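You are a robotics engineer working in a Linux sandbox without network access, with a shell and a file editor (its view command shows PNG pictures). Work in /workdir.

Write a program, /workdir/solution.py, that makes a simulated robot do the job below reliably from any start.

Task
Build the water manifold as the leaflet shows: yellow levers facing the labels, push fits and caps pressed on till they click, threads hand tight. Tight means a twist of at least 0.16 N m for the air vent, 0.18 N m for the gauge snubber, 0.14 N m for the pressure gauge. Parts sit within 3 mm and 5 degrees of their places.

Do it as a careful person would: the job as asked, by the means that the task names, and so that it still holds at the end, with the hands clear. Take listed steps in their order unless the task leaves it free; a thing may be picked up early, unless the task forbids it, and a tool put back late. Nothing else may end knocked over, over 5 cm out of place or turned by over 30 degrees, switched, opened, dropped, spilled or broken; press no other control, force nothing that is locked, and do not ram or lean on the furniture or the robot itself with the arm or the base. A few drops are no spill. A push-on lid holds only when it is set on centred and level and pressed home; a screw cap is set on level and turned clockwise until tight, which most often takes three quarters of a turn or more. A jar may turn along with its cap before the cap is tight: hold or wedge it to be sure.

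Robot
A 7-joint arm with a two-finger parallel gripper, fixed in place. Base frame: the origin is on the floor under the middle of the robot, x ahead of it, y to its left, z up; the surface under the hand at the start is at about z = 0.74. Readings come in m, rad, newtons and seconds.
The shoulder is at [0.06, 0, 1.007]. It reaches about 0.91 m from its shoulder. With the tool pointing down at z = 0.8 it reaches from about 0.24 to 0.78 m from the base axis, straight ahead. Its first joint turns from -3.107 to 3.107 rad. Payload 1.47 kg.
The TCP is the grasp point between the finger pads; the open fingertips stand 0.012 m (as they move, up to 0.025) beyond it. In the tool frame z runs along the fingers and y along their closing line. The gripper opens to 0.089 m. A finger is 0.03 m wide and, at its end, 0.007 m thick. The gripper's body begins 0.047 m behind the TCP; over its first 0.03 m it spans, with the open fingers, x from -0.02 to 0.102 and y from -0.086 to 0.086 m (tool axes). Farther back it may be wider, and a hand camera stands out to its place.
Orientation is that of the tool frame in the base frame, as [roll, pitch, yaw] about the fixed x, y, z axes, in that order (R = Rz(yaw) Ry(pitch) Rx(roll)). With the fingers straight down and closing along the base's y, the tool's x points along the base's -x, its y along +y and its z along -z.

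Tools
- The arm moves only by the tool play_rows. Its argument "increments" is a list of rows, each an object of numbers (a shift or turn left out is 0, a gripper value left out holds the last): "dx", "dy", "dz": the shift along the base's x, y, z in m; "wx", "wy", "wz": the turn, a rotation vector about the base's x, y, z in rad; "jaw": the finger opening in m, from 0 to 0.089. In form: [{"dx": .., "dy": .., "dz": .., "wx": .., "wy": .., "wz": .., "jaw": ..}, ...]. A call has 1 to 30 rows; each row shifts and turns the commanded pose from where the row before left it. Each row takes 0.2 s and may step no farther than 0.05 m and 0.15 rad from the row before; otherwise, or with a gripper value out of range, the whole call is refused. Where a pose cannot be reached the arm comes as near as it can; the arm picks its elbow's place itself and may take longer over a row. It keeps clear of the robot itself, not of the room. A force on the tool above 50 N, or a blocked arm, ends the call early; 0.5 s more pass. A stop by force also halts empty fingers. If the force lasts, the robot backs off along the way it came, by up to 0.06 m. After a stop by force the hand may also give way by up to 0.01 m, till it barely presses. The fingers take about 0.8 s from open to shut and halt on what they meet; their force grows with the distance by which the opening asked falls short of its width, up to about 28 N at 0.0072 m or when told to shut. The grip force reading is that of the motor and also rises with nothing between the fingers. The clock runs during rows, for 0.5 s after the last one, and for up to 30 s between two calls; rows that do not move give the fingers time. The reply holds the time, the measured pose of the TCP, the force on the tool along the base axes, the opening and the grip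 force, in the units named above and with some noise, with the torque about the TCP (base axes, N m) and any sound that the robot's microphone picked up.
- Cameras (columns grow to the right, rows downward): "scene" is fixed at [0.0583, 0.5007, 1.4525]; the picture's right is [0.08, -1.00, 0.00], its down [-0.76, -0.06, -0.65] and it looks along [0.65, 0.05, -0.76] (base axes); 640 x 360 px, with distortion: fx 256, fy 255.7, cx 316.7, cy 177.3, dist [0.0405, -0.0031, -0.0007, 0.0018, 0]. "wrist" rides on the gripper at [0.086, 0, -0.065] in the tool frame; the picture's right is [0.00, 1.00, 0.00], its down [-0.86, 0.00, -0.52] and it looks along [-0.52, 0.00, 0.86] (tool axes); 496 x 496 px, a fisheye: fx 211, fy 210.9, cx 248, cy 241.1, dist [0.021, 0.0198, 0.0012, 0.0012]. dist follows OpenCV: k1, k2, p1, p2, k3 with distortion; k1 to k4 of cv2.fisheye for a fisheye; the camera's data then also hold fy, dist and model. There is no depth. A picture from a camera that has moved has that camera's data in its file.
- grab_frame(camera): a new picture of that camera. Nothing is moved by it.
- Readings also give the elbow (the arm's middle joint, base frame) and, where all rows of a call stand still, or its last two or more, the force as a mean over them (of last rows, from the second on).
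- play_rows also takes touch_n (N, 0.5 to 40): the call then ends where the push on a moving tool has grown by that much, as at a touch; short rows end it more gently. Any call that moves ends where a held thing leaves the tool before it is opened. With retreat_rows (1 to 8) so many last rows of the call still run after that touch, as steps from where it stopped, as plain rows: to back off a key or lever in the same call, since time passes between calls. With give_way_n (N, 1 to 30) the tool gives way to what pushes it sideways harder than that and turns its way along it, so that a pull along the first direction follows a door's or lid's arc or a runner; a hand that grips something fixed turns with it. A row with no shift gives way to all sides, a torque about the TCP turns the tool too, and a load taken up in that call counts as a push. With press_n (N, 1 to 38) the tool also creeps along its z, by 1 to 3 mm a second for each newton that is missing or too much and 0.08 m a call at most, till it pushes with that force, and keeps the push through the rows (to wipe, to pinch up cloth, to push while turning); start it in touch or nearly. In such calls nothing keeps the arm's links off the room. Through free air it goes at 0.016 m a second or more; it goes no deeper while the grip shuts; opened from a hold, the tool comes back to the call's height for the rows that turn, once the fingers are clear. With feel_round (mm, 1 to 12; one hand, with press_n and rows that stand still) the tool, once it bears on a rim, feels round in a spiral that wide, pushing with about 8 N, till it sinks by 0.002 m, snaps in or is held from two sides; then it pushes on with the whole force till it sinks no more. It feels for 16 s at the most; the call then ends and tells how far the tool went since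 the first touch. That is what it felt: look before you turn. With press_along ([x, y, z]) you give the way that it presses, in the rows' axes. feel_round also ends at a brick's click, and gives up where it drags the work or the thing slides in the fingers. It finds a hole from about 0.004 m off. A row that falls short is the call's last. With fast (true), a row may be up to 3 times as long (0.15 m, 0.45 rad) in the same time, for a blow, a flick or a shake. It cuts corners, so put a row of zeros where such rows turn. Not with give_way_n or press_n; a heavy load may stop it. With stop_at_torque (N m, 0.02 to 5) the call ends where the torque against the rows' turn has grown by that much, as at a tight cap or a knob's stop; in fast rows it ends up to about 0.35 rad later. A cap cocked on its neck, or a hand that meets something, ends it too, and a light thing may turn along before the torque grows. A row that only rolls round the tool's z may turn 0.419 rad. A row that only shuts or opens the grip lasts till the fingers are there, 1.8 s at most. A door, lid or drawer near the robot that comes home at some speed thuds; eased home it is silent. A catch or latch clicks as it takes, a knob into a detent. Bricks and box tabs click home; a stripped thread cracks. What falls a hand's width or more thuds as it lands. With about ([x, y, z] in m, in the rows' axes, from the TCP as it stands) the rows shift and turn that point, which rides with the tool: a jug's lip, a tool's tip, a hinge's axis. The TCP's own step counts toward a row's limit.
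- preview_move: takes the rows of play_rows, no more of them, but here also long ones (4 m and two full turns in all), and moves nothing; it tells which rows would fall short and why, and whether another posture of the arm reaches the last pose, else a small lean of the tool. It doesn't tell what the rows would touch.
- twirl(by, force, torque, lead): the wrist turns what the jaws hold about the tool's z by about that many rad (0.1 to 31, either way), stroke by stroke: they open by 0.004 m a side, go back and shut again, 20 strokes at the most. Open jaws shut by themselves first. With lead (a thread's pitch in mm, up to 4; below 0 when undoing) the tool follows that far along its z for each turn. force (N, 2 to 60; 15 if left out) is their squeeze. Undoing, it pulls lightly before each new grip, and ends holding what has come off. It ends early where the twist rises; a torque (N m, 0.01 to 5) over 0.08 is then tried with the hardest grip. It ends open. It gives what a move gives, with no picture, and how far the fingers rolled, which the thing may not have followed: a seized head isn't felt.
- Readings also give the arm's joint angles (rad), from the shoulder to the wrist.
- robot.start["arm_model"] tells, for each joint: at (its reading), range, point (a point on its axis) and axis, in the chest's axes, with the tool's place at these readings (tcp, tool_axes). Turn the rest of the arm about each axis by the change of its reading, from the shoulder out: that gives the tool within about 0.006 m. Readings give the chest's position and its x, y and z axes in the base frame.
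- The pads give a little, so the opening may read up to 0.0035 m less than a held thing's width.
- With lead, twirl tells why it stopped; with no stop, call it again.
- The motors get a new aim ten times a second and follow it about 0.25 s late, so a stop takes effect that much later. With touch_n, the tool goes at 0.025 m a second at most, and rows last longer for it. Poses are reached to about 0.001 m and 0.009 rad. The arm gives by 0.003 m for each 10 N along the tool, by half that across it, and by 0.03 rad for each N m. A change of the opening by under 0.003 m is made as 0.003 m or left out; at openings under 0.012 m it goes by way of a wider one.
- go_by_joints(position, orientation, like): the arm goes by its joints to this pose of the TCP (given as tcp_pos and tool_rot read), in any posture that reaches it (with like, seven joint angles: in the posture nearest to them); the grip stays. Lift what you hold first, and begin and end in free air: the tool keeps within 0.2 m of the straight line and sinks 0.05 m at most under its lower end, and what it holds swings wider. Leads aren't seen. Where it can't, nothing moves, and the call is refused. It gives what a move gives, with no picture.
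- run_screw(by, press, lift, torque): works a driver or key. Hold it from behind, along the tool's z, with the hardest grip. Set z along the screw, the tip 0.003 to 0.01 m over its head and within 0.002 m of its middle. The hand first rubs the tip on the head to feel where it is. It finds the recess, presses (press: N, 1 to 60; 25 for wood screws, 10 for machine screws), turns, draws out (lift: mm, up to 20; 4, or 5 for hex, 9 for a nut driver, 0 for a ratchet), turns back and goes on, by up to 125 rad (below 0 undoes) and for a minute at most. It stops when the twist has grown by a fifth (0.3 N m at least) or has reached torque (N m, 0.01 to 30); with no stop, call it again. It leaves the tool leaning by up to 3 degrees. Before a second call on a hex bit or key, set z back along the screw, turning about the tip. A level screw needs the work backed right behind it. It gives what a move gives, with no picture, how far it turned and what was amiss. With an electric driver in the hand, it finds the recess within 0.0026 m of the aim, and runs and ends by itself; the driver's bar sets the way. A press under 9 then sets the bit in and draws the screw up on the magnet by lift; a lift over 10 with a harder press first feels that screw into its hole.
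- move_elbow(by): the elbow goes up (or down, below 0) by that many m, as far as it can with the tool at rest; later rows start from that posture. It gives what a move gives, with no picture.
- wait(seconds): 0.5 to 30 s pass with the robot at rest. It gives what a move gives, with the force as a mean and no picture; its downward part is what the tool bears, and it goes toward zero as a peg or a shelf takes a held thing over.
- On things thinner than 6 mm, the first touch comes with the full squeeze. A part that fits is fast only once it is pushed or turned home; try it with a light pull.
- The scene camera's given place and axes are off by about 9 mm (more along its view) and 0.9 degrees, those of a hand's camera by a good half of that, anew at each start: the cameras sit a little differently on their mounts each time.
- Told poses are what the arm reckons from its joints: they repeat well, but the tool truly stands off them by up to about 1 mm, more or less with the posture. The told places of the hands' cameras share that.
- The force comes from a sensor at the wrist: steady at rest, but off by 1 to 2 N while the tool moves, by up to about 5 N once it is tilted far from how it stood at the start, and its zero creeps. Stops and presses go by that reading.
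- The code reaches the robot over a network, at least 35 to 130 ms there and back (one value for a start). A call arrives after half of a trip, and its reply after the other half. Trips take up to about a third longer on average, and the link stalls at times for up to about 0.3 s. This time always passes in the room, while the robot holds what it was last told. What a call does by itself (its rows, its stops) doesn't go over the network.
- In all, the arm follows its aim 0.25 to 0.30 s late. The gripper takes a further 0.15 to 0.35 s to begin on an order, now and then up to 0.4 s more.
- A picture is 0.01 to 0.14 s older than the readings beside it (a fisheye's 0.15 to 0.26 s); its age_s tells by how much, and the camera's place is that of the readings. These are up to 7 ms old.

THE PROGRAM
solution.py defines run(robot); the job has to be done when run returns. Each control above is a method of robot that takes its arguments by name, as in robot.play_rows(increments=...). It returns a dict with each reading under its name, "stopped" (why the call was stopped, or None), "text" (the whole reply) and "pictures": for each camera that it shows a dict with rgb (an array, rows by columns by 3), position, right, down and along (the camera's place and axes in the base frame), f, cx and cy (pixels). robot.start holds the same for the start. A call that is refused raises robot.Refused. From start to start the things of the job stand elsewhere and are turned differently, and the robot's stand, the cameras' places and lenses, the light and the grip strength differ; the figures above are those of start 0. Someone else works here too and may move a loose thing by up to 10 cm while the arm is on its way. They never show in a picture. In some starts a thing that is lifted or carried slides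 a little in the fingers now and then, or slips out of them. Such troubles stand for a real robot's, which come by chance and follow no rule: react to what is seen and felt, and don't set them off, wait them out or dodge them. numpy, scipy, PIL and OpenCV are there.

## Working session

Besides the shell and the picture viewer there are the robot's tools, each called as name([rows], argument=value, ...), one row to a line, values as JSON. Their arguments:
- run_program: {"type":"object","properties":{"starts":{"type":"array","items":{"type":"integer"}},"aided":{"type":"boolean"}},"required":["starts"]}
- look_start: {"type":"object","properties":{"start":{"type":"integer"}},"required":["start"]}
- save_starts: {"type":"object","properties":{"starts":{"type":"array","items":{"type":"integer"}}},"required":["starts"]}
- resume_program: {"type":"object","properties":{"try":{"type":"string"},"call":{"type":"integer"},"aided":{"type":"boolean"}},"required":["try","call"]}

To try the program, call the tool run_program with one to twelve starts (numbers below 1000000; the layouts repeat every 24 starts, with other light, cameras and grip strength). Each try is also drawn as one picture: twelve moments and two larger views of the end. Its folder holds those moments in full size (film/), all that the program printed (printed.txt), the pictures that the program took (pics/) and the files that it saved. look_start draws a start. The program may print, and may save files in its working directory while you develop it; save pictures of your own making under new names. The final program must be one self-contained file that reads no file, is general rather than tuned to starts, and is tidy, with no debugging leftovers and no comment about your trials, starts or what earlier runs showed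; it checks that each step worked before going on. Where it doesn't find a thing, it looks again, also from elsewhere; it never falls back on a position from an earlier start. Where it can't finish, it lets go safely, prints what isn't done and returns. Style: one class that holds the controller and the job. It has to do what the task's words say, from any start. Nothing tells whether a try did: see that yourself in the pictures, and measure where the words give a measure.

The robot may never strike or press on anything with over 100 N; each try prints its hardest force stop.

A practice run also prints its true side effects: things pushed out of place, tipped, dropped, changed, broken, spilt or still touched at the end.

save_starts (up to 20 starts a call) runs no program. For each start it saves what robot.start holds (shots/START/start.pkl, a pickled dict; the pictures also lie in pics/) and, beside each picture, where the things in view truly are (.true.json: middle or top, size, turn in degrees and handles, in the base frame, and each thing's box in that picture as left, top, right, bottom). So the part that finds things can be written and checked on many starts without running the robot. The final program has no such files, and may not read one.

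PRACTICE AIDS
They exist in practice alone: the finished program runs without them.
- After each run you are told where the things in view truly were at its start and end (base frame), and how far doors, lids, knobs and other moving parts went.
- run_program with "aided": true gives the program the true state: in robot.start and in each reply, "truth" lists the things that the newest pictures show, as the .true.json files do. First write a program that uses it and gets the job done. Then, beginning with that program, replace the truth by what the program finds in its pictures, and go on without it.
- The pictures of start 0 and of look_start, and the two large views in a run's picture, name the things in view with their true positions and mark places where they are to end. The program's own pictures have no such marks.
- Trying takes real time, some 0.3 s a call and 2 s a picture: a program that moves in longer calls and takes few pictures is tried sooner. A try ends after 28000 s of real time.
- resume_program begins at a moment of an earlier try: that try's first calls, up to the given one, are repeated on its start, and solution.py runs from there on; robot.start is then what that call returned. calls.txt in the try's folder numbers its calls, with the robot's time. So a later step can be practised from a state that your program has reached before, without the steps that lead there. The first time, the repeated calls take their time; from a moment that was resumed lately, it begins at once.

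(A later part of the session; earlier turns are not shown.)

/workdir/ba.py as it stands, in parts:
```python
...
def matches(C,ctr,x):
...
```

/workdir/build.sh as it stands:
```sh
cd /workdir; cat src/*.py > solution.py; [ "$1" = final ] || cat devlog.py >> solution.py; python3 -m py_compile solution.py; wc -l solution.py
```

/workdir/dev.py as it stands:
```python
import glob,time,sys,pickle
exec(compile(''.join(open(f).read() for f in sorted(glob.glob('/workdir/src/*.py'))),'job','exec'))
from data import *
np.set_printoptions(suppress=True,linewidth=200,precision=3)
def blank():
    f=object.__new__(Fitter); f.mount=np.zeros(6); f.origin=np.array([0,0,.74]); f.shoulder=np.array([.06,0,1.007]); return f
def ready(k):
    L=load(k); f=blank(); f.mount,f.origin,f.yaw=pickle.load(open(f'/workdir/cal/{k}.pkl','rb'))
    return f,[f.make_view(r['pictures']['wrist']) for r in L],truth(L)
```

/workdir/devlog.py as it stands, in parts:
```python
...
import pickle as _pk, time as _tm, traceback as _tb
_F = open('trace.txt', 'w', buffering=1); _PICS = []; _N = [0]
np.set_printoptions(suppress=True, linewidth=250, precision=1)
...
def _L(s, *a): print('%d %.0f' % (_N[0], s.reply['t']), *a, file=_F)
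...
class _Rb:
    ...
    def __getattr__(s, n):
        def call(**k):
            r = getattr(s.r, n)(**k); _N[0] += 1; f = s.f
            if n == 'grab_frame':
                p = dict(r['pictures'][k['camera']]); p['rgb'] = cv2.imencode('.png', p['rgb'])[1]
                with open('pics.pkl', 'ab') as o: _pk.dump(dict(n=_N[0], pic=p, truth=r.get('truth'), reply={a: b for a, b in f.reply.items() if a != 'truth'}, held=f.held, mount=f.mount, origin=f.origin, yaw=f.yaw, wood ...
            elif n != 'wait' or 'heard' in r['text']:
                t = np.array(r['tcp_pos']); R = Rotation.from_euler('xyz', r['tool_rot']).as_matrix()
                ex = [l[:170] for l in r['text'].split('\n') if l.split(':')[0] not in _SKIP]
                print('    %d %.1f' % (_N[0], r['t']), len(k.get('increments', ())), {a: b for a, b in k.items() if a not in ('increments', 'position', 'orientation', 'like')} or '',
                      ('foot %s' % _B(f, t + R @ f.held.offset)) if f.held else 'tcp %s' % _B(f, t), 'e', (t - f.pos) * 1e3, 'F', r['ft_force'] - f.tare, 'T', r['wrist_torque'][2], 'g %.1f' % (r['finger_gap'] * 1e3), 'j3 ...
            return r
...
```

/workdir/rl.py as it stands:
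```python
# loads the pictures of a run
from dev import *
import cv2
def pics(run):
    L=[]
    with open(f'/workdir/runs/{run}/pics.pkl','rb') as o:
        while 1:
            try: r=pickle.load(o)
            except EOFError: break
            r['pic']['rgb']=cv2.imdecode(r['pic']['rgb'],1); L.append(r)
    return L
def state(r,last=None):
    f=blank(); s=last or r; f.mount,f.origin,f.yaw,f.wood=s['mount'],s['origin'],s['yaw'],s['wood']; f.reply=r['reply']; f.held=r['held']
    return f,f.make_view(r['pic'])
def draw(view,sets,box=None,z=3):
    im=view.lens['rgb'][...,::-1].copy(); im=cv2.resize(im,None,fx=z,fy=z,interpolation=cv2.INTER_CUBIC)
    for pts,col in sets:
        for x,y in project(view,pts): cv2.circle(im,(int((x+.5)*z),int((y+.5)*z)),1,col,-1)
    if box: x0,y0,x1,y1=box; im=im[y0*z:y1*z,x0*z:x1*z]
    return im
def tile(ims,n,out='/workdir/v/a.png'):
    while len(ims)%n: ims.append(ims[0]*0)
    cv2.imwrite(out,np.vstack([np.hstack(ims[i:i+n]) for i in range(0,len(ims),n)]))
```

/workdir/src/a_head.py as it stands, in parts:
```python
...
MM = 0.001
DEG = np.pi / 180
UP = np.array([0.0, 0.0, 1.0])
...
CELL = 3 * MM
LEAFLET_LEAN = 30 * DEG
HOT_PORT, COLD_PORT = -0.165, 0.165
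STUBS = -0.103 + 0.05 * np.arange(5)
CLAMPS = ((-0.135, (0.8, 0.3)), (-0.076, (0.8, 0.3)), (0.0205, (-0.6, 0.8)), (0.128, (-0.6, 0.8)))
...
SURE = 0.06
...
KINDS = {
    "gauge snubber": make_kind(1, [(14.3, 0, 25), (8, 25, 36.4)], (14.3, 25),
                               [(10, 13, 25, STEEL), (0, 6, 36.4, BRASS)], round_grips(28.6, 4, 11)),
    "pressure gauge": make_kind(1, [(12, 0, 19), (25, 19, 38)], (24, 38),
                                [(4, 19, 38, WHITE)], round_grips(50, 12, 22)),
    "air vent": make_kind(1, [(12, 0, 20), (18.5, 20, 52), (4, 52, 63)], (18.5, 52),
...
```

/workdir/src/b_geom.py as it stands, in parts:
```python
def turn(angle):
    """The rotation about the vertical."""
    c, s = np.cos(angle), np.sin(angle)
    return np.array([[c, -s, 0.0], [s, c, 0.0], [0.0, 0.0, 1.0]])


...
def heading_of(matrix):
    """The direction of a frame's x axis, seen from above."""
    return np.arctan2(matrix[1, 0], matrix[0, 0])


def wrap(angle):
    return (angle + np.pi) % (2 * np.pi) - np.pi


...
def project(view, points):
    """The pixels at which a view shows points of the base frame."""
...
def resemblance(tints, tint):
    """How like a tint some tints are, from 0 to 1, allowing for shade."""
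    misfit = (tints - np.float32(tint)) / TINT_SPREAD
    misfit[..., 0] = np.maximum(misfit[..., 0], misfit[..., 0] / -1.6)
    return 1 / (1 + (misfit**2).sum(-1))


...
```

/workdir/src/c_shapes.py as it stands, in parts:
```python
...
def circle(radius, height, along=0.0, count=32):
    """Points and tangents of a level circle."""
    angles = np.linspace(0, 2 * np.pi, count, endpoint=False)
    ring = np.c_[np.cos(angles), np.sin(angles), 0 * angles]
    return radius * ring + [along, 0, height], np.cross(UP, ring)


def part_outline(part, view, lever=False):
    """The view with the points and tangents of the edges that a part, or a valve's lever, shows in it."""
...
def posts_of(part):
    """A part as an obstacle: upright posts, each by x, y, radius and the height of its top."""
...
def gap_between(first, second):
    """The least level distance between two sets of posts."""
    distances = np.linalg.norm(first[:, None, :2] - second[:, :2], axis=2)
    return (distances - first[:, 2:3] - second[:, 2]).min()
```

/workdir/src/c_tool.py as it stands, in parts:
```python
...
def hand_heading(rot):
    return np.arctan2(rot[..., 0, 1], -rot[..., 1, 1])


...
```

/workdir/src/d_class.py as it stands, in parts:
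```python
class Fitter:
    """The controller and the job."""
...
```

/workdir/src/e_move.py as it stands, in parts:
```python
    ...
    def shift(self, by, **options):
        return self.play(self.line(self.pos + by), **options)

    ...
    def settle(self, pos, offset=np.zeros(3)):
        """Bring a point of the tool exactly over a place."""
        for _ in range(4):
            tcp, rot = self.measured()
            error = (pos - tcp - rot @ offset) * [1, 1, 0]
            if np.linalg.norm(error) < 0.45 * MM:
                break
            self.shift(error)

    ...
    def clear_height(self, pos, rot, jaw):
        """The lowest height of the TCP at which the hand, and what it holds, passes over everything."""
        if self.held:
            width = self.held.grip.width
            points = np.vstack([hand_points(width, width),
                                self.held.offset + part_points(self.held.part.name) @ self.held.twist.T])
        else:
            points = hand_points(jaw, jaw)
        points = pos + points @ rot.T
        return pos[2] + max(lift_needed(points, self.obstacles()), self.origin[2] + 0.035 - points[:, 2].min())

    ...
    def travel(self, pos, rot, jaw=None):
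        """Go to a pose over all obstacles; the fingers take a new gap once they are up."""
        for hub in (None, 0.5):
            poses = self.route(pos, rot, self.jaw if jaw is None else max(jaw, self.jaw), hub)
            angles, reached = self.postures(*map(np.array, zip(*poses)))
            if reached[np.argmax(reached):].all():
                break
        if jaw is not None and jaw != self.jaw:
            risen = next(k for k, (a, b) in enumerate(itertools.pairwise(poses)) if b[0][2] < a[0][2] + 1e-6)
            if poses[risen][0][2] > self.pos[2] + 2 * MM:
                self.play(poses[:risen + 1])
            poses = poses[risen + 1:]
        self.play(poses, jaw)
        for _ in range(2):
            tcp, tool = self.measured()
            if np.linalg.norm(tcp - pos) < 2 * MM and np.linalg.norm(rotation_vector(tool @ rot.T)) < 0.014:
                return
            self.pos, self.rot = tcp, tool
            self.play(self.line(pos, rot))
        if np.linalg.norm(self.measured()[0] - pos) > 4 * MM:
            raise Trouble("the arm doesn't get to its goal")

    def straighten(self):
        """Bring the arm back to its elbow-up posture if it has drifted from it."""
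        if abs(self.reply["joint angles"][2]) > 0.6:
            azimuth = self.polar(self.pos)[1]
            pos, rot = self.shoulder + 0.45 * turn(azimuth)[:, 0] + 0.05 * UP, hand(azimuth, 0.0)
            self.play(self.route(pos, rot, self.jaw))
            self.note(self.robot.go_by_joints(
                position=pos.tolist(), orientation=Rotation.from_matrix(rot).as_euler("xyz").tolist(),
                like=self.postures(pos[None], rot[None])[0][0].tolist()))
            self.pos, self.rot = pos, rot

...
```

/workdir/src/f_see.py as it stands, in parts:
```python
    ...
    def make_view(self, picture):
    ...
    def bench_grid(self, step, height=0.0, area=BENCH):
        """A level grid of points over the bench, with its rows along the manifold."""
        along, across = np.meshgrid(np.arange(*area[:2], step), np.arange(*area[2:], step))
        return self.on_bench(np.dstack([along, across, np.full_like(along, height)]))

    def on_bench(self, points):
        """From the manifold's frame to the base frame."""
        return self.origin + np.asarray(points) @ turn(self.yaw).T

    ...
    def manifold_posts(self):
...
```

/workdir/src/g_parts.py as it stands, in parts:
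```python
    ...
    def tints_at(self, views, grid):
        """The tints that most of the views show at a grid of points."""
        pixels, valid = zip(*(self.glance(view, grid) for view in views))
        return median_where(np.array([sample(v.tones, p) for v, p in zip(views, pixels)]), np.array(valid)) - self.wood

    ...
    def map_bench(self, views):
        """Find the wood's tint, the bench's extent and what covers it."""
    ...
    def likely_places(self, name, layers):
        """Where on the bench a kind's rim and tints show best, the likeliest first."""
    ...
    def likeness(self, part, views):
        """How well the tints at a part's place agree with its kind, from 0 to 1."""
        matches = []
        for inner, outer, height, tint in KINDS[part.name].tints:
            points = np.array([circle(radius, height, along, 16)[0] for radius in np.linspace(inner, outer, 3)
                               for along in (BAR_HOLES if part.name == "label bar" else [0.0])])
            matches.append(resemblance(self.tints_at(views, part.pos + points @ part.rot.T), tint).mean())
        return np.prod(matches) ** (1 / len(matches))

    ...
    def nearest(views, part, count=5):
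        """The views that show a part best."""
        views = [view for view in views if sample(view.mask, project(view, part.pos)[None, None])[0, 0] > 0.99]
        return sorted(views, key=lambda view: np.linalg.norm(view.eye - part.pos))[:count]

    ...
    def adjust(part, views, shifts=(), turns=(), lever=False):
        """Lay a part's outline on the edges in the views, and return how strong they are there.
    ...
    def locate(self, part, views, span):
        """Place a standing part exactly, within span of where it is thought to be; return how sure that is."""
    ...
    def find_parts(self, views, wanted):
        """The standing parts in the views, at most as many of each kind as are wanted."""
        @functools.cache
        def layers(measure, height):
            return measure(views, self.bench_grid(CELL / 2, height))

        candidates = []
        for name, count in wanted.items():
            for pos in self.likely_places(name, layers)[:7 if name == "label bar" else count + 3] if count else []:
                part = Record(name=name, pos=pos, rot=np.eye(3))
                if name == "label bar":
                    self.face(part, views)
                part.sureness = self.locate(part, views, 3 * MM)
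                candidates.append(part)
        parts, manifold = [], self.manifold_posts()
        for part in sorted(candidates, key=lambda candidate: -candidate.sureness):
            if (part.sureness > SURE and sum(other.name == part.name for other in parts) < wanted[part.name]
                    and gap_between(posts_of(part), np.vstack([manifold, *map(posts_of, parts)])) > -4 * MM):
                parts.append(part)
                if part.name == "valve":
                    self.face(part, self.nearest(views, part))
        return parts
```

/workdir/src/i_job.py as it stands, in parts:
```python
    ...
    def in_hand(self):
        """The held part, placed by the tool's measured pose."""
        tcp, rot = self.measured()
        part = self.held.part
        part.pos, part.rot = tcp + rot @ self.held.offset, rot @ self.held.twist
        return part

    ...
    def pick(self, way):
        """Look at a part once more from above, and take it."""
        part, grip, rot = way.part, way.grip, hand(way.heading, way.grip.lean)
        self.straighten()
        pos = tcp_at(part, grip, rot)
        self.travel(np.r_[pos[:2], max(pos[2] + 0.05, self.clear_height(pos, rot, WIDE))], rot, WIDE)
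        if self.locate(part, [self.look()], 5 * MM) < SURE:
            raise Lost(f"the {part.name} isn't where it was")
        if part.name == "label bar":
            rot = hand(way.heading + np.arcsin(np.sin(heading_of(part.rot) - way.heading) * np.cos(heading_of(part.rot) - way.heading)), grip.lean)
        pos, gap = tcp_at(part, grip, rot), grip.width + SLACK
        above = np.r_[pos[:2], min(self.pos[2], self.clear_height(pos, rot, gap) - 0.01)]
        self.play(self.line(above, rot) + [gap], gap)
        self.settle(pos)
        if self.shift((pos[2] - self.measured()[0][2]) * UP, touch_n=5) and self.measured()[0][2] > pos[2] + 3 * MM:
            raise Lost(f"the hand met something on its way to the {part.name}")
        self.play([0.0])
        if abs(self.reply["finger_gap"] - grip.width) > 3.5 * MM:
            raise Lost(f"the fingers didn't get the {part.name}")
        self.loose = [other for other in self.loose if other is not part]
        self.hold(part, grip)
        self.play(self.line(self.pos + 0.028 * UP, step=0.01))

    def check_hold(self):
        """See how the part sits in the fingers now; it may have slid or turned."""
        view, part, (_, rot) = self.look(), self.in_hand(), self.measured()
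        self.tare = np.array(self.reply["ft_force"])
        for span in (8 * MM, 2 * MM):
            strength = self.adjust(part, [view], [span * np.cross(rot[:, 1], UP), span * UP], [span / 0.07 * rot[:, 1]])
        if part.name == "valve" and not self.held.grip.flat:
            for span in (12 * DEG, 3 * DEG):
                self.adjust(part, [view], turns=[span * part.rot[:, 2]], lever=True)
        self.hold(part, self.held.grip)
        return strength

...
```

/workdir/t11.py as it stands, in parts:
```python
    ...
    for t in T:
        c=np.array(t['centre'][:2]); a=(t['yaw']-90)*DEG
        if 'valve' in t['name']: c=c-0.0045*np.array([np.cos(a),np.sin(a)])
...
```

```bash
cd /workdir; cat > t18.py <<'EOF'
from rl import *
for run in sys.argv[1:]:
    L=pics(run); f,_=state(L[20]); V=[f.make_view(r['pic']) for r in L[:16]]
    f.map_bench(V); want={n:k.count for n,k in KINDS.items()}
    import __main__
    dev_g=Fitter.find_parts.__globals__; dev_g['SURE']=0.0
    P=f.find_parts(V,want)
    print(run,len(P),' '.join('%s %.2f'%(p.name.replace(' ','')[:7],p.sureness) for p in P))
    for p in P:
        if p.sureness<.09:
            vs=f.nearest(V,p); print('   ',p.name,(p.pos-f.origin)@turn(f.yaw)*1e3,'str %.2f like %.2f'%(p.sureness/f.likeness(p,vs),f.likeness(p,vs)))
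EOF
python3 t18.py 018_start0 018_start25 018_start27 018_start29
```

```text
018_start0 20 testcap 0.34 labelba 0.34 ventcap 0.32 testcap 0.31 testcap 0.31 pressur 0.31 testcap 0.28 valve 0.27 valve 0.26 testcap 0.26 valve 0.25 valve 0.23 valve 0.23 gaugesn 0.21 blueris 0.19 airvent 0.18 redrise 0.11 blueris 0.11 redrise 0.06 blueris 0.05
    red riser [-199.107 -155.398    8.   ] str 0.15 like 0.39
    blue riser [-150.701 -153.069    8.   ] str 0.18 like 0.27
018_start25 20 labelba 0.34 testcap 0.32 testcap 0.32 testcap 0.31 testcap 0.28 testcap 0.27 pressur 0.27 valve 0.27 valve 0.26 gaugesn 0.21 valve 0.20 ventcap 0.20 blueris 0.19 valve 0.18 airvent 0.18 valve 0.16 redrise 0.16 redrise 0.14 blueris 0.11 blueris 0.06
    blue riser [-174.345 -150.383    8.   ] str 0.19 like 0.31
018_start27 19 labelba 0.34 testcap 0.32 pressur 0.32 testcap 0.30 ventcap 0.30 valve 0.29 testcap 0.29 testcap 0.28 valve 0.28 testcap 0.26 valve 0.26 valve 0.25 blueris 0.22 blueris 0.19 valve 0.17 blueris 0.16 gaugesn 0.16 redrise 0.10 redrise 0.05
    red riser [-186.817 -144.503    8.   ] str 0.18 like 0.28
018_start29 20 ventcap 0.33 testcap 0.33 labelba 0.32 valve 0.31 testcap 0.29 valve 0.29 testcap 0.28 pressur 0.28 valve 0.28 valve 0.26 testcap 0.25 airvent 0.25 valve 0.21 gaugesn 0.19 blueris 0.17 testcap 0.15 blueris 0.12 redrise 0.10 redrise 0.05 blueris 0.03
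    red riser [-190.215 -143.626    8.   ] str 0.19 like 0.26
    blue riser [-142.061 -142.024    8.   ] str 0.18 like 0.19
```

```bash
cd /workdir; cat > t19.py <<'EOF'
from rl import *
ims=[]
for run,name,pos in (('018_start29','blue riser',[-142,-142,8]),('018_start27','red riser',[-186.8,-144.5,8]),('018_start0','blue riser',[-150.7,-153,8])):
    L=pics(run); f,_=state(L[20]); V=[f.make_view(r['pic']) for r in L[:16]]
    f.map_bench(V); p=Record(name=name,pos=f.on_bench(np.array(pos)*MM),rot=np.eye(3))
    for v in f.nearest(V,p):
        c=project(v,p.pos+.05*UP).astype(int); c=np.clip(c,50,440)
        ims.append(draw(v,[(part_outline(p,v)[1][::3],(0,255,0))],(c[0]-50,c[1]-50,c[0]+50,c[1]+50)))
        print(run,[np.median(f.tints_at([v],p.pos+circle(2*MM,h*MM)[0][None]),(0,1)).round(2) for h in (102,44)])
tile(ims,5)
EOF
python3 t19.py
```

```text
018_start29 [array([-0.24, -0.01, -0.22], dtype=float32), array([-0.23, -0.01, -0.22], dtype=float32)]
018_start29 [array([-0.26,  0.03, -0.26], dtype=float32), array([-0.89, -0.34,  0.7 ], dtype=float32)]
018_start29 [array([-0.19,  0.01, -0.26], dtype=float32), array([-0.59,  0.06, -0.34], dtype=float32)]
018_start29 [array([4.45, 8.83, 9.35], dtype=float32), array([4.45, 8.83, 9.35], dtype=float32)]
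018_start29 [array([4.45, 8.83, 9.35], dtype=float32), array([4.45, 8.83, 9.35], dtype=float32)]
018_start27 [array([-0.35, -0.  , -0.23], dtype=float32), array([-0.72,  0.26, -0.04], dtype=float32)]
018_start27 [array([-0.45,  0.06, -0.31], dtype=float32), array([-1.16,  0.88,  0.02], dtype=float32)]
018_start27 [array([-0.12,  0.01, -0.23], dtype=float32), array([-0.07,  0.  , -0.24], dtype=float32)]
018_start27 [array([4.41, 8.81, 9.35], dtype=float32), array([4.41, 8.81, 9.35], dtype=float32)]
018_start27 [array([4.41, 8.81, 9.35], dtype=float32), array([4.41, 8.81, 9.35], dtype=float32)]
018_start0 [array([-0.89,  0.09, -0.38], dtype=float32), array([-0.34,  0.04, -0.2 ], dtype=float32)]
018_start0 [array([-0.46,  0.04, -0.31], dtype=float32), array([-0.73, -0.26,  0.61], dtype=float32)]
018_start0 [array([-0.11,  0.02, -0.25], dtype=float32), array([-0.49,  0.05, -0.26], dtype=float32)]
018_start0 [array([4.49, 8.82, 9.35], dtype=float32), array([4.49, 8.82, 9.35], dtype=float32)]
018_start0 [array([4.49, 8.82, 9.35], dtype=float32), array([4.49, 8.82, 9.35], dtype=float32)]
```

View /workdir/v/a.png

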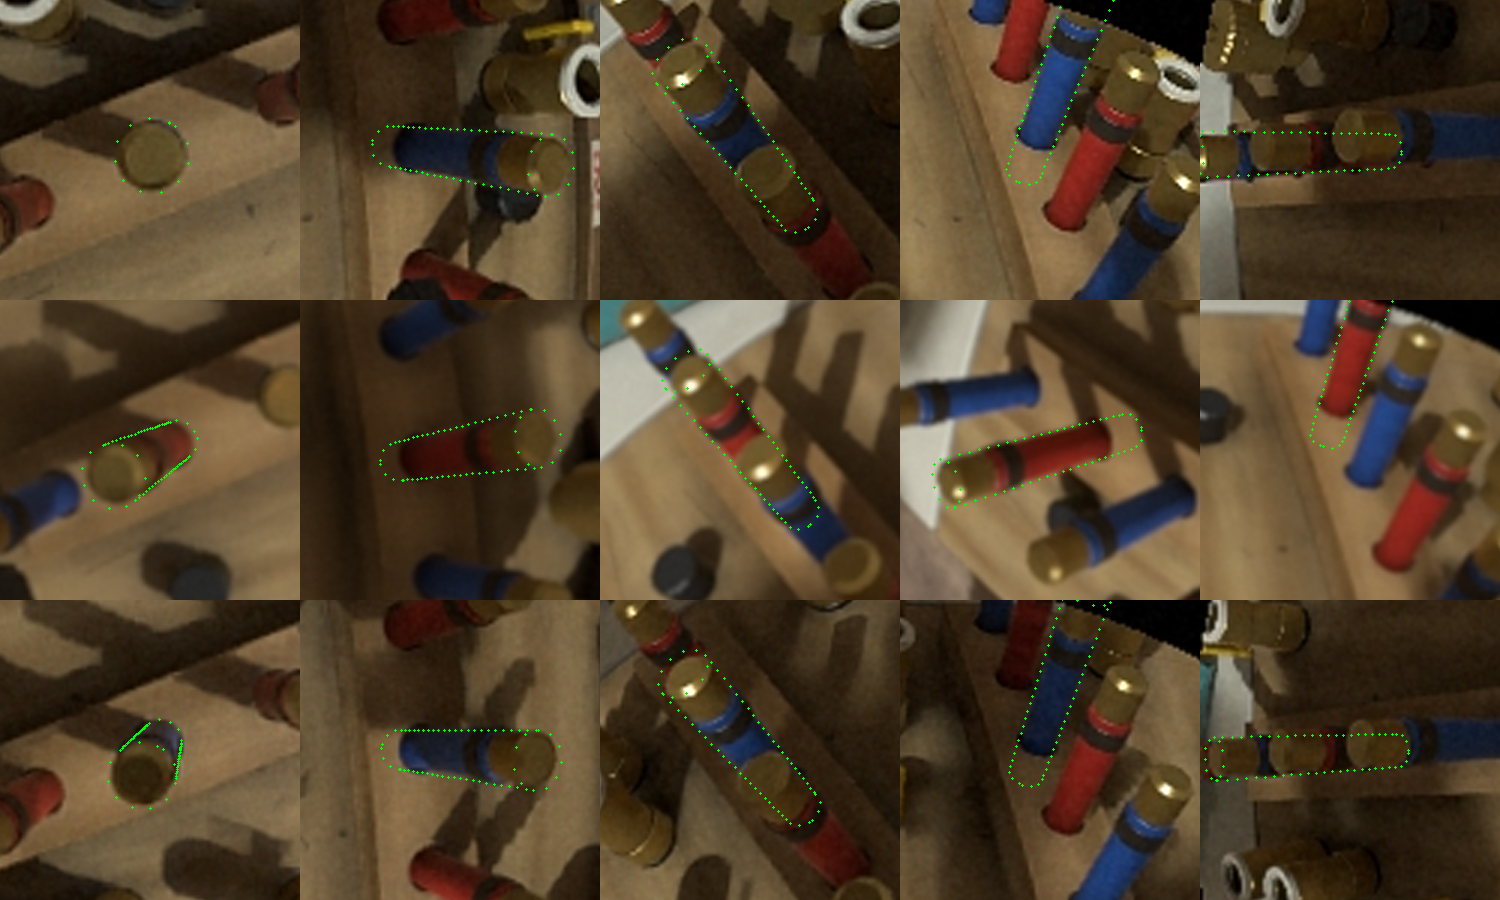

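```bash
cd /workdir; grep -A21 STOCK runs/018_start27/trace.txt | head -30; cat > t20.py <<'EOF'
from rl import *
L=pics(sys.argv[1]); f,_=state(L[20]); V=[f.make_view(r['pic']) for r in L[:16]]
f.map_bench(V); g=f.bench_grid(.001,float(sys.argv[2])*MM)
im=f.tints_at(V,g)+f.wood; l,a,b=np.moveaxis(im,-1,0); G=l-(a+b)/3; rgb=np.clip(np.exp(np.dstack([G+b,G,G+a]))-10,0,255).astype(np.uint8)
import functools
layers=functools.cache(lambda m,h:m(V,f.bench_grid(CELL/2,h)))
for pos in f.likely_places(sys.argv[3],layers)[:6]:
    p=Record(name=sys.argv[3],pos=pos,rot=np.eye(3)); s=f.locate(p,V,3*MM); q=(p.pos-f.origin)@turn(f.yaw)*1e3; print(q,s,f.likeness(p,f.nearest(V,p)))
    cv2.circle(rgb,(int(q[0]+400),int(q[1]+380)),20,(0,255,0),1)
cv2.imwrite('v/a.png',cv2.resize(rgb[::-1],None,fx=1.5,fy=1.5))
EOF
python3 t20.py 018_start27 52 "air vent"
```

```text
[-161.97   -48.313    0.   ] 0.26253274 0.9691517
[-174.275   -1.693    0.   ] 0.042245913 0.55027825
[156.459  -2.489   0.   ] 0.047488183 0.65277696
[168.426  -2.972   0.   ] 0.039214704 0.71363217
[-159.272   -3.234    0.   ] 0.038015954 0.5990857
[-253.904  -12.655    0.   ] 0.03485982 0.32124707
```

View /workdir/v/a.png

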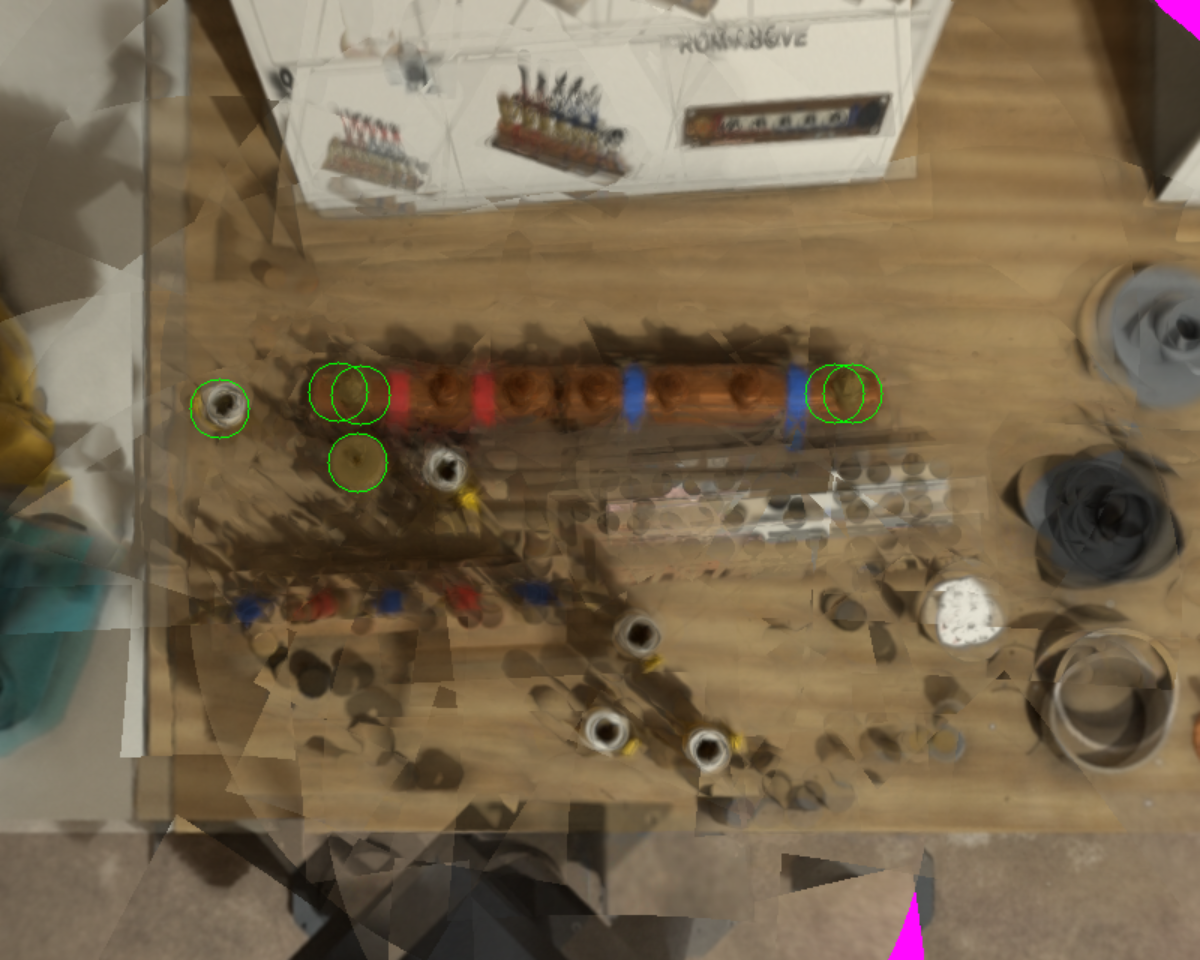

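```bash
cd /workdir; python3 - <<'EOF'
import re
def sub(f,a,b,n=1):
    s=open(f).read(); assert s.count(a)>=1,(f,a); open(f,'w').write(s.replace(a,b) if n==0 else s.replace(a,b,n))
sub('src/g_parts.py','''            matches.append(resemblance(self.tints_at(views, part.pos + points @ part.rot.T), tint).mean())
''','''            each = [resemblance(self.tints_at([view], part.pos + points @ part.rot.T), tint).mean() for view in views]
            matches.append(np.mean(sorted(each)[-2:]))
''')
sub('src/g_parts.py','''        parts, manifold = [], self.manifold_posts()
''','''        parts = []
''')
sub('src/g_parts.py','''            if (part.sureness > SURE and sum(other.name == part.name for other in parts) < wanted[part.name]
                    and gap_between(posts_of(part), np.vstack([manifold, *map(posts_of, parts)])) > -4 * MM):
''','''            if (part.sureness > SURE and sum(other.name == part.name for other in parts) < wanted[part.name]
                    and (abs((part.pos - self.origin) @ turn(self.yaw))[:2] > PLATE).any()
                    and all(gap_between(posts_of(part), posts_of(other)) > -4 * MM for other in parts)):
''')
sub('src/a_head.py','HOT_PORT, COLD_PORT = -0.165, 0.165\n','PLATE = (0.2, 0.038)\nHOT_PORT, COLD_PORT = -0.165, 0.165\n')
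sub('src/e_move.py','self.origin[2] + 0.035 - points','self.origin[2] + 0.072 - points')
sub('src/e_move.py','''        for hub in (None, 0.5):
''','''        self.straighten()
        for hub in (None, 0.5):
''')
sub('src/e_move.py','[2]) > 0.6:','[2]) > 0.9:')
sub('src/e_move.py','''< 0.45 * MM:
                break
            self.shift(error)''','''< 0.55 * MM:
                break
            self.shift(0.7 * error)''')
sub('src/i_job.py','''        self.straighten()
''','')
sub('src/i_job.py','''        for span in (8 * MM, 2 * MM):
            strength = self.adjust(part, [view], [span * np.cross(rot[:, 1], UP), span * UP], [span / 0.07 * rot[:, 1]])
''','''        strength = 0
''')
sub('devlog.py','''            elif n != 'wait' or''','''                if f.held and r.get('truth'):
                    q = f.in_hand(); mid = q.pos + q.rot @ [0, -.0045 * (q.name == 'valve'), KINDS[q.name].height / 2]
                    t = min(r['truth'], key=lambda t: np.linalg.norm(np.array(t.get('middle', [9, 9, 9])) - mid))
                    if np.linalg.norm(t['middle'] - mid) < .03: _L(f, 'TRUE', t['name'], 'off', (t['middle'] - mid) @ turn(hand_heading(f.rot)) * 1e3, 'yaw %.1f' % (wrap(t['turned'] * DEG - heading_of(q.rot)) / DEG), 'size', np.array(t['size']) * 1e3)
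            elif n != 'wait' or''')
EOF
python3 - <<'EOF'
import sys; sys.path.insert(0,'/workdir')
from rl import *
print(pics('018_start0')[5]['truth'][1])
EOF
cat > t21.py <<'EOF'
from rl import *
Fitter.find_parts.__globals__['SURE']=0.0
def go(name,f,V):
    f.map_bench(V); want={n:k.count+1 for n,k in KINDS.items()}
    P=f.find_parts(V,want); o=''
    for n,k in KINDS.items():
        s=[p.sureness for p in P if p.name==n]+[0]*6; o+=' %s %.2f/%.2f'%(n.replace(' ','')[:4],s[k.count-1],s[k.count])
    print(name,o,flush=True)
for a in sys.argv[1:]:
    if a.isdigit(): f,V,_=ready(int(a))
    else: L=pics(a); f,_=state(L[17]); V=[f.make_view(r['pic']) for r in L[:16]]
    go(a,f,V)
EOF
(python3 t21.py 018_start0 018_start25 26 28 30 > /tmp/a &  python3 t21.py 018_start27 018_start29 31 32 33 >/tmp/b; wait; cat /tmp/a /tmp/b)
```

```text
{'name': 'push-fit valve', 'centre': [0.297, 0.456, 0.77], 'size': [0.027, 0.036, 0.06], 'yaw': -46.0, 'tilt': 0, 'foot_top_z': [0.74, 0.8]}
018_start0  gaug 0.18/0.00 pres 0.31/0.06 airv 0.17/0.00 vent 0.31/0.00 valv 0.20/0.00 redr 0.06/0.01 blue 0.10/0.01 labe 0.28/0.00 test 0.27/0.00
018_start25  gaug 0.21/0.00 pres 0.17/0.07 airv 0.18/0.00 vent 0.21/0.00 valv 0.17/0.02 redr 0.13/0.00 blue 0.12/0.00 labe 0.26/0.00 test 0.24/0.00
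26  gaug 0.17/0.03 pres 0.28/0.05 airv 0.19/0.00 vent 0.29/0.00 valv 0.14/0.02 redr 0.14/0.01 blue 0.12/0.00 labe 0.29/0.00 test 0.22/0.00
28  gaug 0.19/0.03 pres 0.31/0.06 airv 0.19/0.00 vent 0.24/0.00 valv 0.20/0.02 redr 0.16/0.00 blue 0.12/0.00 labe 0.31/0.00 test 0.24/0.00
30  gaug 0.17/0.00 pres 0.33/0.06 airv 0.18/0.00 vent 0.29/0.00 valv 0.18/0.02 redr 0.16/0.00 blue 0.10/0.05 labe 0.26/0.00 test 0.26/0.00
018_start27  gaug 0.16/0.00 pres 0.32/0.07 airv 0.26/0.00 vent 0.32/0.00 valv 0.22/0.02 redr 0.10/0.00 blue 0.17/0.00 labe 0.28/0.00 test 0.26/0.00
018_start29  gaug 0.17/0.00 pres 0.28/0.06 airv 0.24/0.00 vent 0.29/0.00 valv 0.21/0.00 redr 0.08/0.00 blue 0.11/0.00 labe 0.25/0.00 test 0.17/0.00
31  gaug 0.13/0.00 pres 0.31/0.07 airv 0.18/0.00 vent 0.30/0.00 valv 0.24/0.01 redr 0.15/0.01 blue 0.14/0.01 labe 0.25/0.00 test 0.22/0.00
32  gaug 0.17/0.00 pres 0.30/0.04 airv 0.20/0.00 vent 0.28/0.00 valv 0.19/0.01 redr 0.18/0.00 blue 0.14/0.00 labe 0.30/0.00 test 0.25/0.00
33  gaug 0.16/0.00 pres 0.32/0.06 airv 0.18/0.00 vent 0.31/0.00 valv 0.12/0.01 redr 0.15/0.03 blue 0.17/0.04 labe 0.32/0.00 test 0.26/0.00
```

```bash
cd /workdir; cat > ed.py <<'EOF'
def sub(f,a,b,n=1):
    f='/workdir/'+(f if '.' in f else 'src/'+f+'.py')
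    s=open(f).read(); assert s.count(a)>=1,(f,a); open(f,'w').write(s.replace(a,b) if n==0 else s.replace(a,b,n))
def method(f,name,new):
    import re
    f='/workdir/src/'+f+'.py'; s=open(f).read()
    m=re.search(r'(    @\w+\n)?    def '+name+r'\(.*?\n(?=\n    (def |@|# )|\n\n|\Z)',s,re.S); assert m,name
    s=s[:m.start()]+new.strip('\n')+'\n'+s[m.end():] if new else s[:m.start()]+s[m.end()+1:]
    open(f,'w').write(s)
EOF
python3 - <<'EOF'
from ed import *
sub('g_parts','''            each = [resemblance(self.tints_at([view], part.pos + points @ part.rot.T), tint).mean() for view in views]
            matches.append(np.mean(sorted(each)[-2:]))
''','''            points = part.pos + points @ part.rot.T
            matches.append(max(resemblance(self.tints_at([view], points), tint).mean() for view in views))
''')
sub('devlog.py',"t.get('middle', [9, 9, 9])","t.get('centre', [9, 9, 9])")
sub('devlog.py',"t['middle']","t['centre']",0)
sub('devlog.py',"t['turned']","t['yaw']")
sub('devlog.py',"'size', np.array(t['size']) * 1e3","'tilt', t['tilt']")
EOF
(python3 t21.py 018_start0 018_start25 26 > /tmp/a &  python3 t21.py 018_start27 018_start29 33 >/tmp/b; wait; cat /tmp/a /tmp/b); sh build.sh
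```

```text
018_start0  gaug 0.20/0.00 pres 0.31/0.06 airv 0.18/0.00 vent 0.32/0.00 valv 0.23/0.00 redr 0.10/0.01 blue 0.13/0.01 labe 0.29/0.00 test 0.29/0.00
018_start25  gaug 0.21/0.00 pres 0.27/0.07 airv 0.19/0.00 vent 0.21/0.00 valv 0.20/0.02 redr 0.14/0.00 blue 0.16/0.00 labe 0.30/0.00 test 0.28/0.00
26  gaug 0.18/0.04 pres 0.28/0.05 airv 0.20/0.00 vent 0.32/0.00 valv 0.16/0.02 redr 0.14/0.01 blue 0.15/0.00 labe 0.31/0.00 test 0.24/0.00
018_start27  gaug 0.17/0.00 pres 0.32/0.07 airv 0.26/0.00 vent 0.34/0.00 valv 0.24/0.02 redr 0.14/0.00 blue 0.19/0.00 labe 0.30/0.00 test 0.26/0.00
018_start29  gaug 0.19/0.00 pres 0.28/0.06 airv 0.24/0.00 vent 0.32/0.00 valv 0.24/0.00 redr 0.11/0.00 blue 0.16/0.01 labe 0.31/0.00 test 0.18/0.00
33  gaug 0.17/0.00 pres 0.33/0.07 airv 0.19/0.00 vent 0.34/0.00 valv 0.13/0.01 redr 0.17/0.04 blue 0.18/0.06 labe 0.34/0.00 test 0.26/0.00
1413 solution.py
```

```bash
cd /workdir; sed -i 's/^_F = open/ATTEMPTS = 2\n_F = open/' devlog.py; sh build.sh
```

```text
1414 solution.py
```

run_program(starts=[0,25,26,27,29], aided=true)

```text
start 0: the program ran to its end; ended at 848 s after 644 calls; force stops 1, the hardest at 53 N; side effects: none; picture: runs/019_start0/film.png
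truly, at the start (base frame, m): label bar middle [0.657, 0.283, 0.747], turned -45.0 degrees; push-fit valve middle [0.297, 0.456, 0.77], turned -46.0 degrees; red riser middle [0.374, 0.474, 0.799], turned -42.0 degrees; test cap middle [0.459, 0.269, 0.75], turned 43.0 degrees; push-fit valve middle [0.327, 0.422, 0.77], turned -53.0 degrees; red riser middle [0.445, 0.41, 0.799], turned -42.0 degrees; test cap middle [0.488, 0.21, 0.75], turned 125.0 degrees; push-fit valve middle [0.377, 0.354, 0.77], turned 97.0 degrees; blue riser middle [0.338, 0.507, 0.799], turned -42.0 degrees; test cap middle [0.545, 0.122, 0.75], turned -48.0 degrees; push-fit valve middle [0.254, 0.413, 0.77], turned 166.0 degrees; blue riser middle [0.48, 0.378, 0.799], turned -42.0 degrees; test cap middle [0.518, 0.256, 0.75], turned 143.0 degrees; push-fit valve middle [0.379, 0.569, 0.77], turned -97.0 degrees; blue riser middle [0.409, 0.442, 0.799], turned -42.0 degrees; test cap middle [0.598, 0.249, 0.75], turned -119.0 degrees
truly, at the end (base frame, m): label bar middle [0.657, 0.283, 0.747], turned -45.0 degrees; push-fit valve middle [0.297, 0.456, 0.77], turned -46.0 degrees; red riser middle [0.374, 0.474, 0.799], turned -42.0 degrees; test cap middle [0.459, 0.269, 0.75], turned 43.0 degrees; push-fit valve middle [0.327, 0.422, 0.77], turned -53.0 degrees; red riser middle [0.445, 0.41, 0.799], turned -42.0 degrees; test cap middle [0.488, 0.21, 0.75], turned 125.0 degrees; push-fit valve middle [0.377, 0.354, 0.77], turned 97.0 degrees; blue riser middle [0.338, 0.507, 0.799], turned -42.0 degrees; test cap middle [0.545, 0.122, 0.75], turned -48.0 degrees; push-fit valve middle [0.254, 0.413, 0.77], turned 166.0 degrees; blue riser middle [0.48, 0.378, 0.799],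 turned -42.0 degrees; test cap middle [0.518, 0.256, 0.75], turned 143.0 degrees; push-fit valve middle [0.379, 0.569, 0.77], turned -97.0 degrees; blue riser middle [0.409, 0.442, 0.799], turned -42.0 degrees; test cap middle [0.598, 0.249, 0.75], turned -119.0 degrees
Trying again: the pressure gauge isn't between the fingers.
Stopped: the arm was stopped: stopped in row 5: the force on the tool passed its limit at 53 N (the readings are from after the stop); the commanded pose is now the measured one. Not done: pressure gauge, air vent, vent cap, valve, valve, valve, valve, valve, red riser, red riser, blue riser, blue riser, blue riser, label bar, test cap, test cap, test cap, test cap, test cap.
real 940 s

start 25: the program ran to its end; ended at 980 s after 587 calls; force stops 0; side effects: none; picture: runs/019_start25/film.png
truly, at the start (base frame, m): label bar middle [0.535, 0.194, 0.747], turned -45.0 degrees; push-fit valve middle [0.13, 0.375, 0.77], turned -73.0 degrees; red riser middle [0.218, 0.423, 0.799], turned -44.0 degrees; test cap middle [0.458, 0.161, 0.75], turned 89.0 degrees; push-fit valve middle [0.395, 0.347, 0.77], turned -168.0 degrees; red riser middle [0.287, 0.357, 0.799], turned -44.0 degrees; test cap middle [0.379, 0.115, 0.75], turned -103.0 degrees; push-fit valve middle [0.39, 0.254, 0.77], turned 171.0 degrees; blue riser middle [0.183, 0.457, 0.799], turned -44.0 degrees; test cap middle [0.694, 0.244, 0.75], turned -175.0 degrees; push-fit valve middle [0.294, 0.26, 0.77], turned 3.0 degrees; blue riser middle [0.322, 0.323, 0.799], turned -44.0 degrees; test cap middle [0.357, 0.169, 0.75], turned -135.0 degrees; push-fit valve middle [0.291, 0.536, 0.77], turned 53.0 degrees; blue riser middle [0.252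, 0.39, 0.799], turned -44.0 degrees; test cap middle [0.498, 0.126, 0.75], turned 84.0 degrees
truly, at the end (base frame, m): label bar middle [0.535, 0.194, 0.747], turned -45.0 degrees; push-fit valve middle [0.13, 0.375, 0.77], turned -73.0 degrees; red riser middle [0.218, 0.423, 0.799], turned -44.0 degrees; test cap middle [0.458, 0.161, 0.75], turned 89.0 degrees; push-fit valve middle [0.395, 0.347, 0.77], turned -168.0 degrees; red riser middle [0.287, 0.357, 0.799], turned -44.0 degrees; test cap middle [0.379, 0.115, 0.75], turned -103.0 degrees; push-fit valve middle [0.39, 0.254, 0.77], turned 171.0 degrees; blue riser middle [0.183, 0.457, 0.799], turned -44.0 degrees; test cap middle [0.694, 0.244, 0.75], turned -175.0 degrees; push-fit valve middle [0.294, 0.26, 0.77], turned 3.0 degrees; blue riser middle [0.322, 0.323, 0.799], turned -44.0 degrees; test cap middle [0.357, 0.169, 0.75], turned -135.0 degrees; push-fit valve middle [0.291, 0.536, 0.77], turned 53.0 degrees; blue riser middle [0.252, 0.39, 0.799], turned -44.0 degrees; test cap middle [0.498, 0.126, 0.75], turned 84.0 degrees
Trying again: the pressure gauge isn't between the fingers.
Trying again: there is no pressure gauge within grasp.
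Stopped: the pressure gauge couldn't be fitted. Not done: pressure gauge, air vent, vent cap, valve, valve, valve, valve, valve, red riser, red riser, blue riser, blue riser, blue riser, label bar, test cap, test cap, test cap, test cap, test cap.
real 977 s

start 26: the program ran to its end; ended at 951 s after 583 calls; force stops 0; side effects: none; picture: runs/019_start26/film.png
truly, at the start (base frame, m): label bar middle [0.515, 0.515, 0.747], turned 0.0 degrees; push-fit valve middle [0.348, 0.389, 0.77], turned -171.0 degrees; red riser middle [0.186, 0.474, 0.799], turned 1.0 degrees; test cap middle [0.432, 0.332, 0.75], turned 180.0 degrees; push-fit valve middle [0.181, 0.763, 0.77], turned -122.0 degrees; red riser middle [0.282, 0.476, 0.799], turned 1.0 degrees; test cap middle [0.207, 0.541, 0.75], turned 101.0 degrees; push-fit valve middle [0.262, 0.385, 0.77], turned -166.0 degrees; blue riser middle [0.138, 0.472, 0.799], turned 1.0 degrees; test cap middle [0.468, 0.398, 0.75], turned 98.0 degrees; push-fit valve middle [0.079, 0.4, 0.77], turned -49.0 degrees; blue riser middle [0.33, 0.477, 0.799], turned 1.0 degrees; test cap middle [0.646, 0.378, 0.75], turned -42.0 degrees; push-fit valve middle [0.34, 0.54, 0.77], turned 39.0 degrees; blue riser middle [0.234, 0.475, 0.799], turned 1.0 degrees; test cap middle [0.512, 0.337, 0.75], turned 65.0 degrees
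truly, at the end (base frame, m): label bar middle [0.515, 0.515, 0.747], turned 0.0 degrees; push-fit valve middle [0.348, 0.389, 0.77], turned -171.0 degrees; red riser middle [0.186, 0.474, 0.799], turned 1.0 degrees; test cap middle [0.432, 0.332, 0.75], turned 180.0 degrees; push-fit valve middle [0.181, 0.763, 0.77], turned -122.0 degrees; red riser middle [0.282, 0.476, 0.799], turned 1.0 degrees; test cap middle [0.207, 0.541, 0.75], turned 101.0 degrees; push-fit valve middle [0.262, 0.385, 0.77], turned -166.0 degrees; blue riser middle [0.138, 0.472, 0.799], turned 1.0 degrees; test cap middle [0.468, 0.398, 0.75], turned 98.0 degrees; push-fit valve middle [0.079, 0.4, 0.77], turned -49.0 degrees; blue riser middle [0.33, 0.477, 0.799], turned 1.0 degrees; test cap middle [0.646, 0.378, 0.75], turned -42.0 degrees; push-fit valve middle [0.34, 0.54, 0.77], turned 39.0 degrees; blue riser middle [0.234, 0.475, 0.799], turned 1.0 degrees; test cap middle [0.512, 0.337, 0.75], turned 65.0 degrees
Trying again: the pressure gauge isn't between the fingers.
Trying again: there is no pressure gauge within grasp.
Stopped: the pressure gauge couldn't be fitted. Not done: pressure gauge, air vent, vent cap, valve, valve, valve, valve, valve, red riser, red riser, blue riser, blue riser, blue riser, label bar, test cap, test cap, test cap, test cap, test cap.
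real 967 s

start 27: the program ran to its end; ended at 916 s after 535 calls; force stops 0; side effects: none; picture: runs/019_start27/film.png
truly, at the start (base frame, m): label bar middle [0.524, 0.229, 0.747], turned -41.0 degrees; push-fit valve middle [0.371, 0.401, 0.77], turned -6.0 degrees; red riser middle [0.249, 0.403, 0.799], turned -42.0 degrees; test cap middle [0.197, 0.369, 0.75], turned 133.0 degrees; push-fit valve middle [0.295, 0.543, 0.77], turned -146.0 degrees; red riser middle [0.32, 0.339, 0.799], turned -42.0 degrees; test cap middle [0.196, 0.297, 0.75], turned -22.0 degrees; push-fit valve middle [0.325, 0.205, 0.77], turned 11.0 degrees; blue riser middle [0.213, 0.435, 0.799], turned -42.0 degrees; test cap middle [0.363, 0.089, 0.75], turned -71.0 degrees; push-fit valve middle [0.367, 0.153, 0.77], turned 54.0 degrees; blue riser middle [0.356, 0.307, 0.799], turned -42.0 degrees; test cap middle [0.41, 0.059, 0.75], turned 131.0 degrees; push-fit valve middle [0.383, 0.234, 0.77], turned -17.0 degrees; blue riser middle [0.284, 0.371, 0.799], turned -42.0 degrees; test cap middle [0.498, 0.142, 0.75], turned 62.0 degrees
truly, at the end (base frame, m): label bar middle [0.524, 0.229, 0.747], turned -41.0 degrees; push-fit valve middle [0.371, 0.401, 0.77], turned -6.0 degrees; red riser middle [0.249, 0.403, 0.799], turned -42.0 degrees; test cap middle [0.197, 0.369, 0.75], turned 133.0 degrees; push-fit valve middle [0.295, 0.543, 0.77], turned -146.0 degrees; red riser middle [0.32, 0.339, 0.799], turned -42.0 degrees; test cap middle [0.196, 0.297, 0.75], turned -22.0 degrees; push-fit valve middle [0.325, 0.205, 0.77], turned 11.0 degrees; blue riser middle [0.213, 0.435, 0.799], turned -42.0 degrees; test cap middle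 [0.363, 0.089, 0.75], turned -71.0 degrees; push-fit valve middle [0.367, 0.153, 0.77], turned 54.0 degrees; blue riser middle [0.356, 0.307, 0.799], turned -42.0 degrees; test cap middle [0.41, 0.059, 0.75], turned 131.0 degrees; push-fit valve middle [0.383, 0.234, 0.77], turned -17.0 degrees; blue riser middle [0.284, 0.371, 0.799], turned -42.0 degrees; test cap middle [0.498, 0.142, 0.75], turned 62.0 degrees
Trying again: the gauge snubber isn't between the fingers.
Trying again: there is no gauge snubber within grasp.
Stopped: the gauge snubber couldn't be fitted. Not done: gauge snubber, pressure gauge, air vent, vent cap, valve, valve, valve, valve, valve, red riser, red riser, blue riser, blue riser, blue riser, label bar, test cap, test cap, test cap, test cap, test cap.
real 994 s

start 29: the program ran to its end; ended at 822 s after 486 calls; force stops 0; side effects: none; picture: runs/019_start29/film.png
truly, at the start (base frame, m): label bar middle [0.546, 0.276, 0.747], turned -43.0 degrees; push-fit valve middle [0.407, 0.278, 0.77], turned -5.0 degrees; red riser middle [0.247, 0.477, 0.799], turned -44.0 degrees; test cap middle [0.341, 0.466, 0.75], turned -40.0 degrees; push-fit valve middle [0.31, 0.507, 0.77], turned -140.0 degrees; red riser middle [0.316, 0.411, 0.799], turned -44.0 degrees; test cap middle [0.23, 0.333, 0.75], turned -139.0 degrees; push-fit valve middle [0.436, 0.656, 0.77], turned -172.0 degrees; blue riser middle [0.212, 0.51, 0.799], turned -44.0 degrees; test cap middle [0.4, 0.144, 0.75], turned 164.0 degrees; push-fit valve middle [0.197, 0.374, 0.77], turned 20.0 degrees; blue riser middle [0.351, 0.378, 0.799], turned -44.0 degrees; test cap middle [0.352, 0.24, 0.75], turned 162.0 degrees; push-fit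 valve middle [0.436, 0.572, 0.77], turned -47.0 degrees; blue riser middle [0.282, 0.444, 0.799], turned -44.0 degrees; test cap middle [0.561, 0.147, 0.75], turned 165.0 degrees
truly, at the end (base frame, m): label bar middle [0.546, 0.276, 0.747], turned -43.0 degrees; push-fit valve middle [0.407, 0.278, 0.77], turned -5.0 degrees; red riser middle [0.247, 0.477, 0.799], turned -44.0 degrees; test cap middle [0.341, 0.466, 0.75], turned -40.0 degrees; push-fit valve middle [0.31, 0.507, 0.77], turned -140.0 degrees; red riser middle [0.316, 0.411, 0.799], turned -44.0 degrees; test cap middle [0.23, 0.333, 0.75], turned -139.0 degrees; push-fit valve middle [0.436, 0.656, 0.77], turned -172.0 degrees; blue riser middle [0.212, 0.51, 0.799], turned -44.0 degrees; test cap middle [0.4, 0.144, 0.75], turned 164.0 degrees; push-fit valve middle [0.197, 0.374, 0.77], turned 20.0 degrees; blue riser middle [0.351, 0.378, 0.799], turned -44.0 degrees; test cap middle [0.352, 0.24, 0.75], turned 162.0 degrees; push-fit valve middle [0.436, 0.572, 0.77], turned -47.0 degrees; blue riser middle [0.282, 0.444, 0.799], turned -44.0 degrees; test cap middle [0.561, 0.147, 0.75], turned 165.0 degrees
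Trying again: the gauge snubber isn't between the fingers.
Trying again: there is no gauge snubber within grasp.
Stopped: the gauge snubber couldn't be fitted. Not done: gauge snubber, pressure gauge, air vent, vent cap, valve, valve, valve, valve, valve, red riser, red riser, blue riser, blue riser, blue riser, label bar, test cap, test cap, test cap, test cap, test cap.
real 849 s
```

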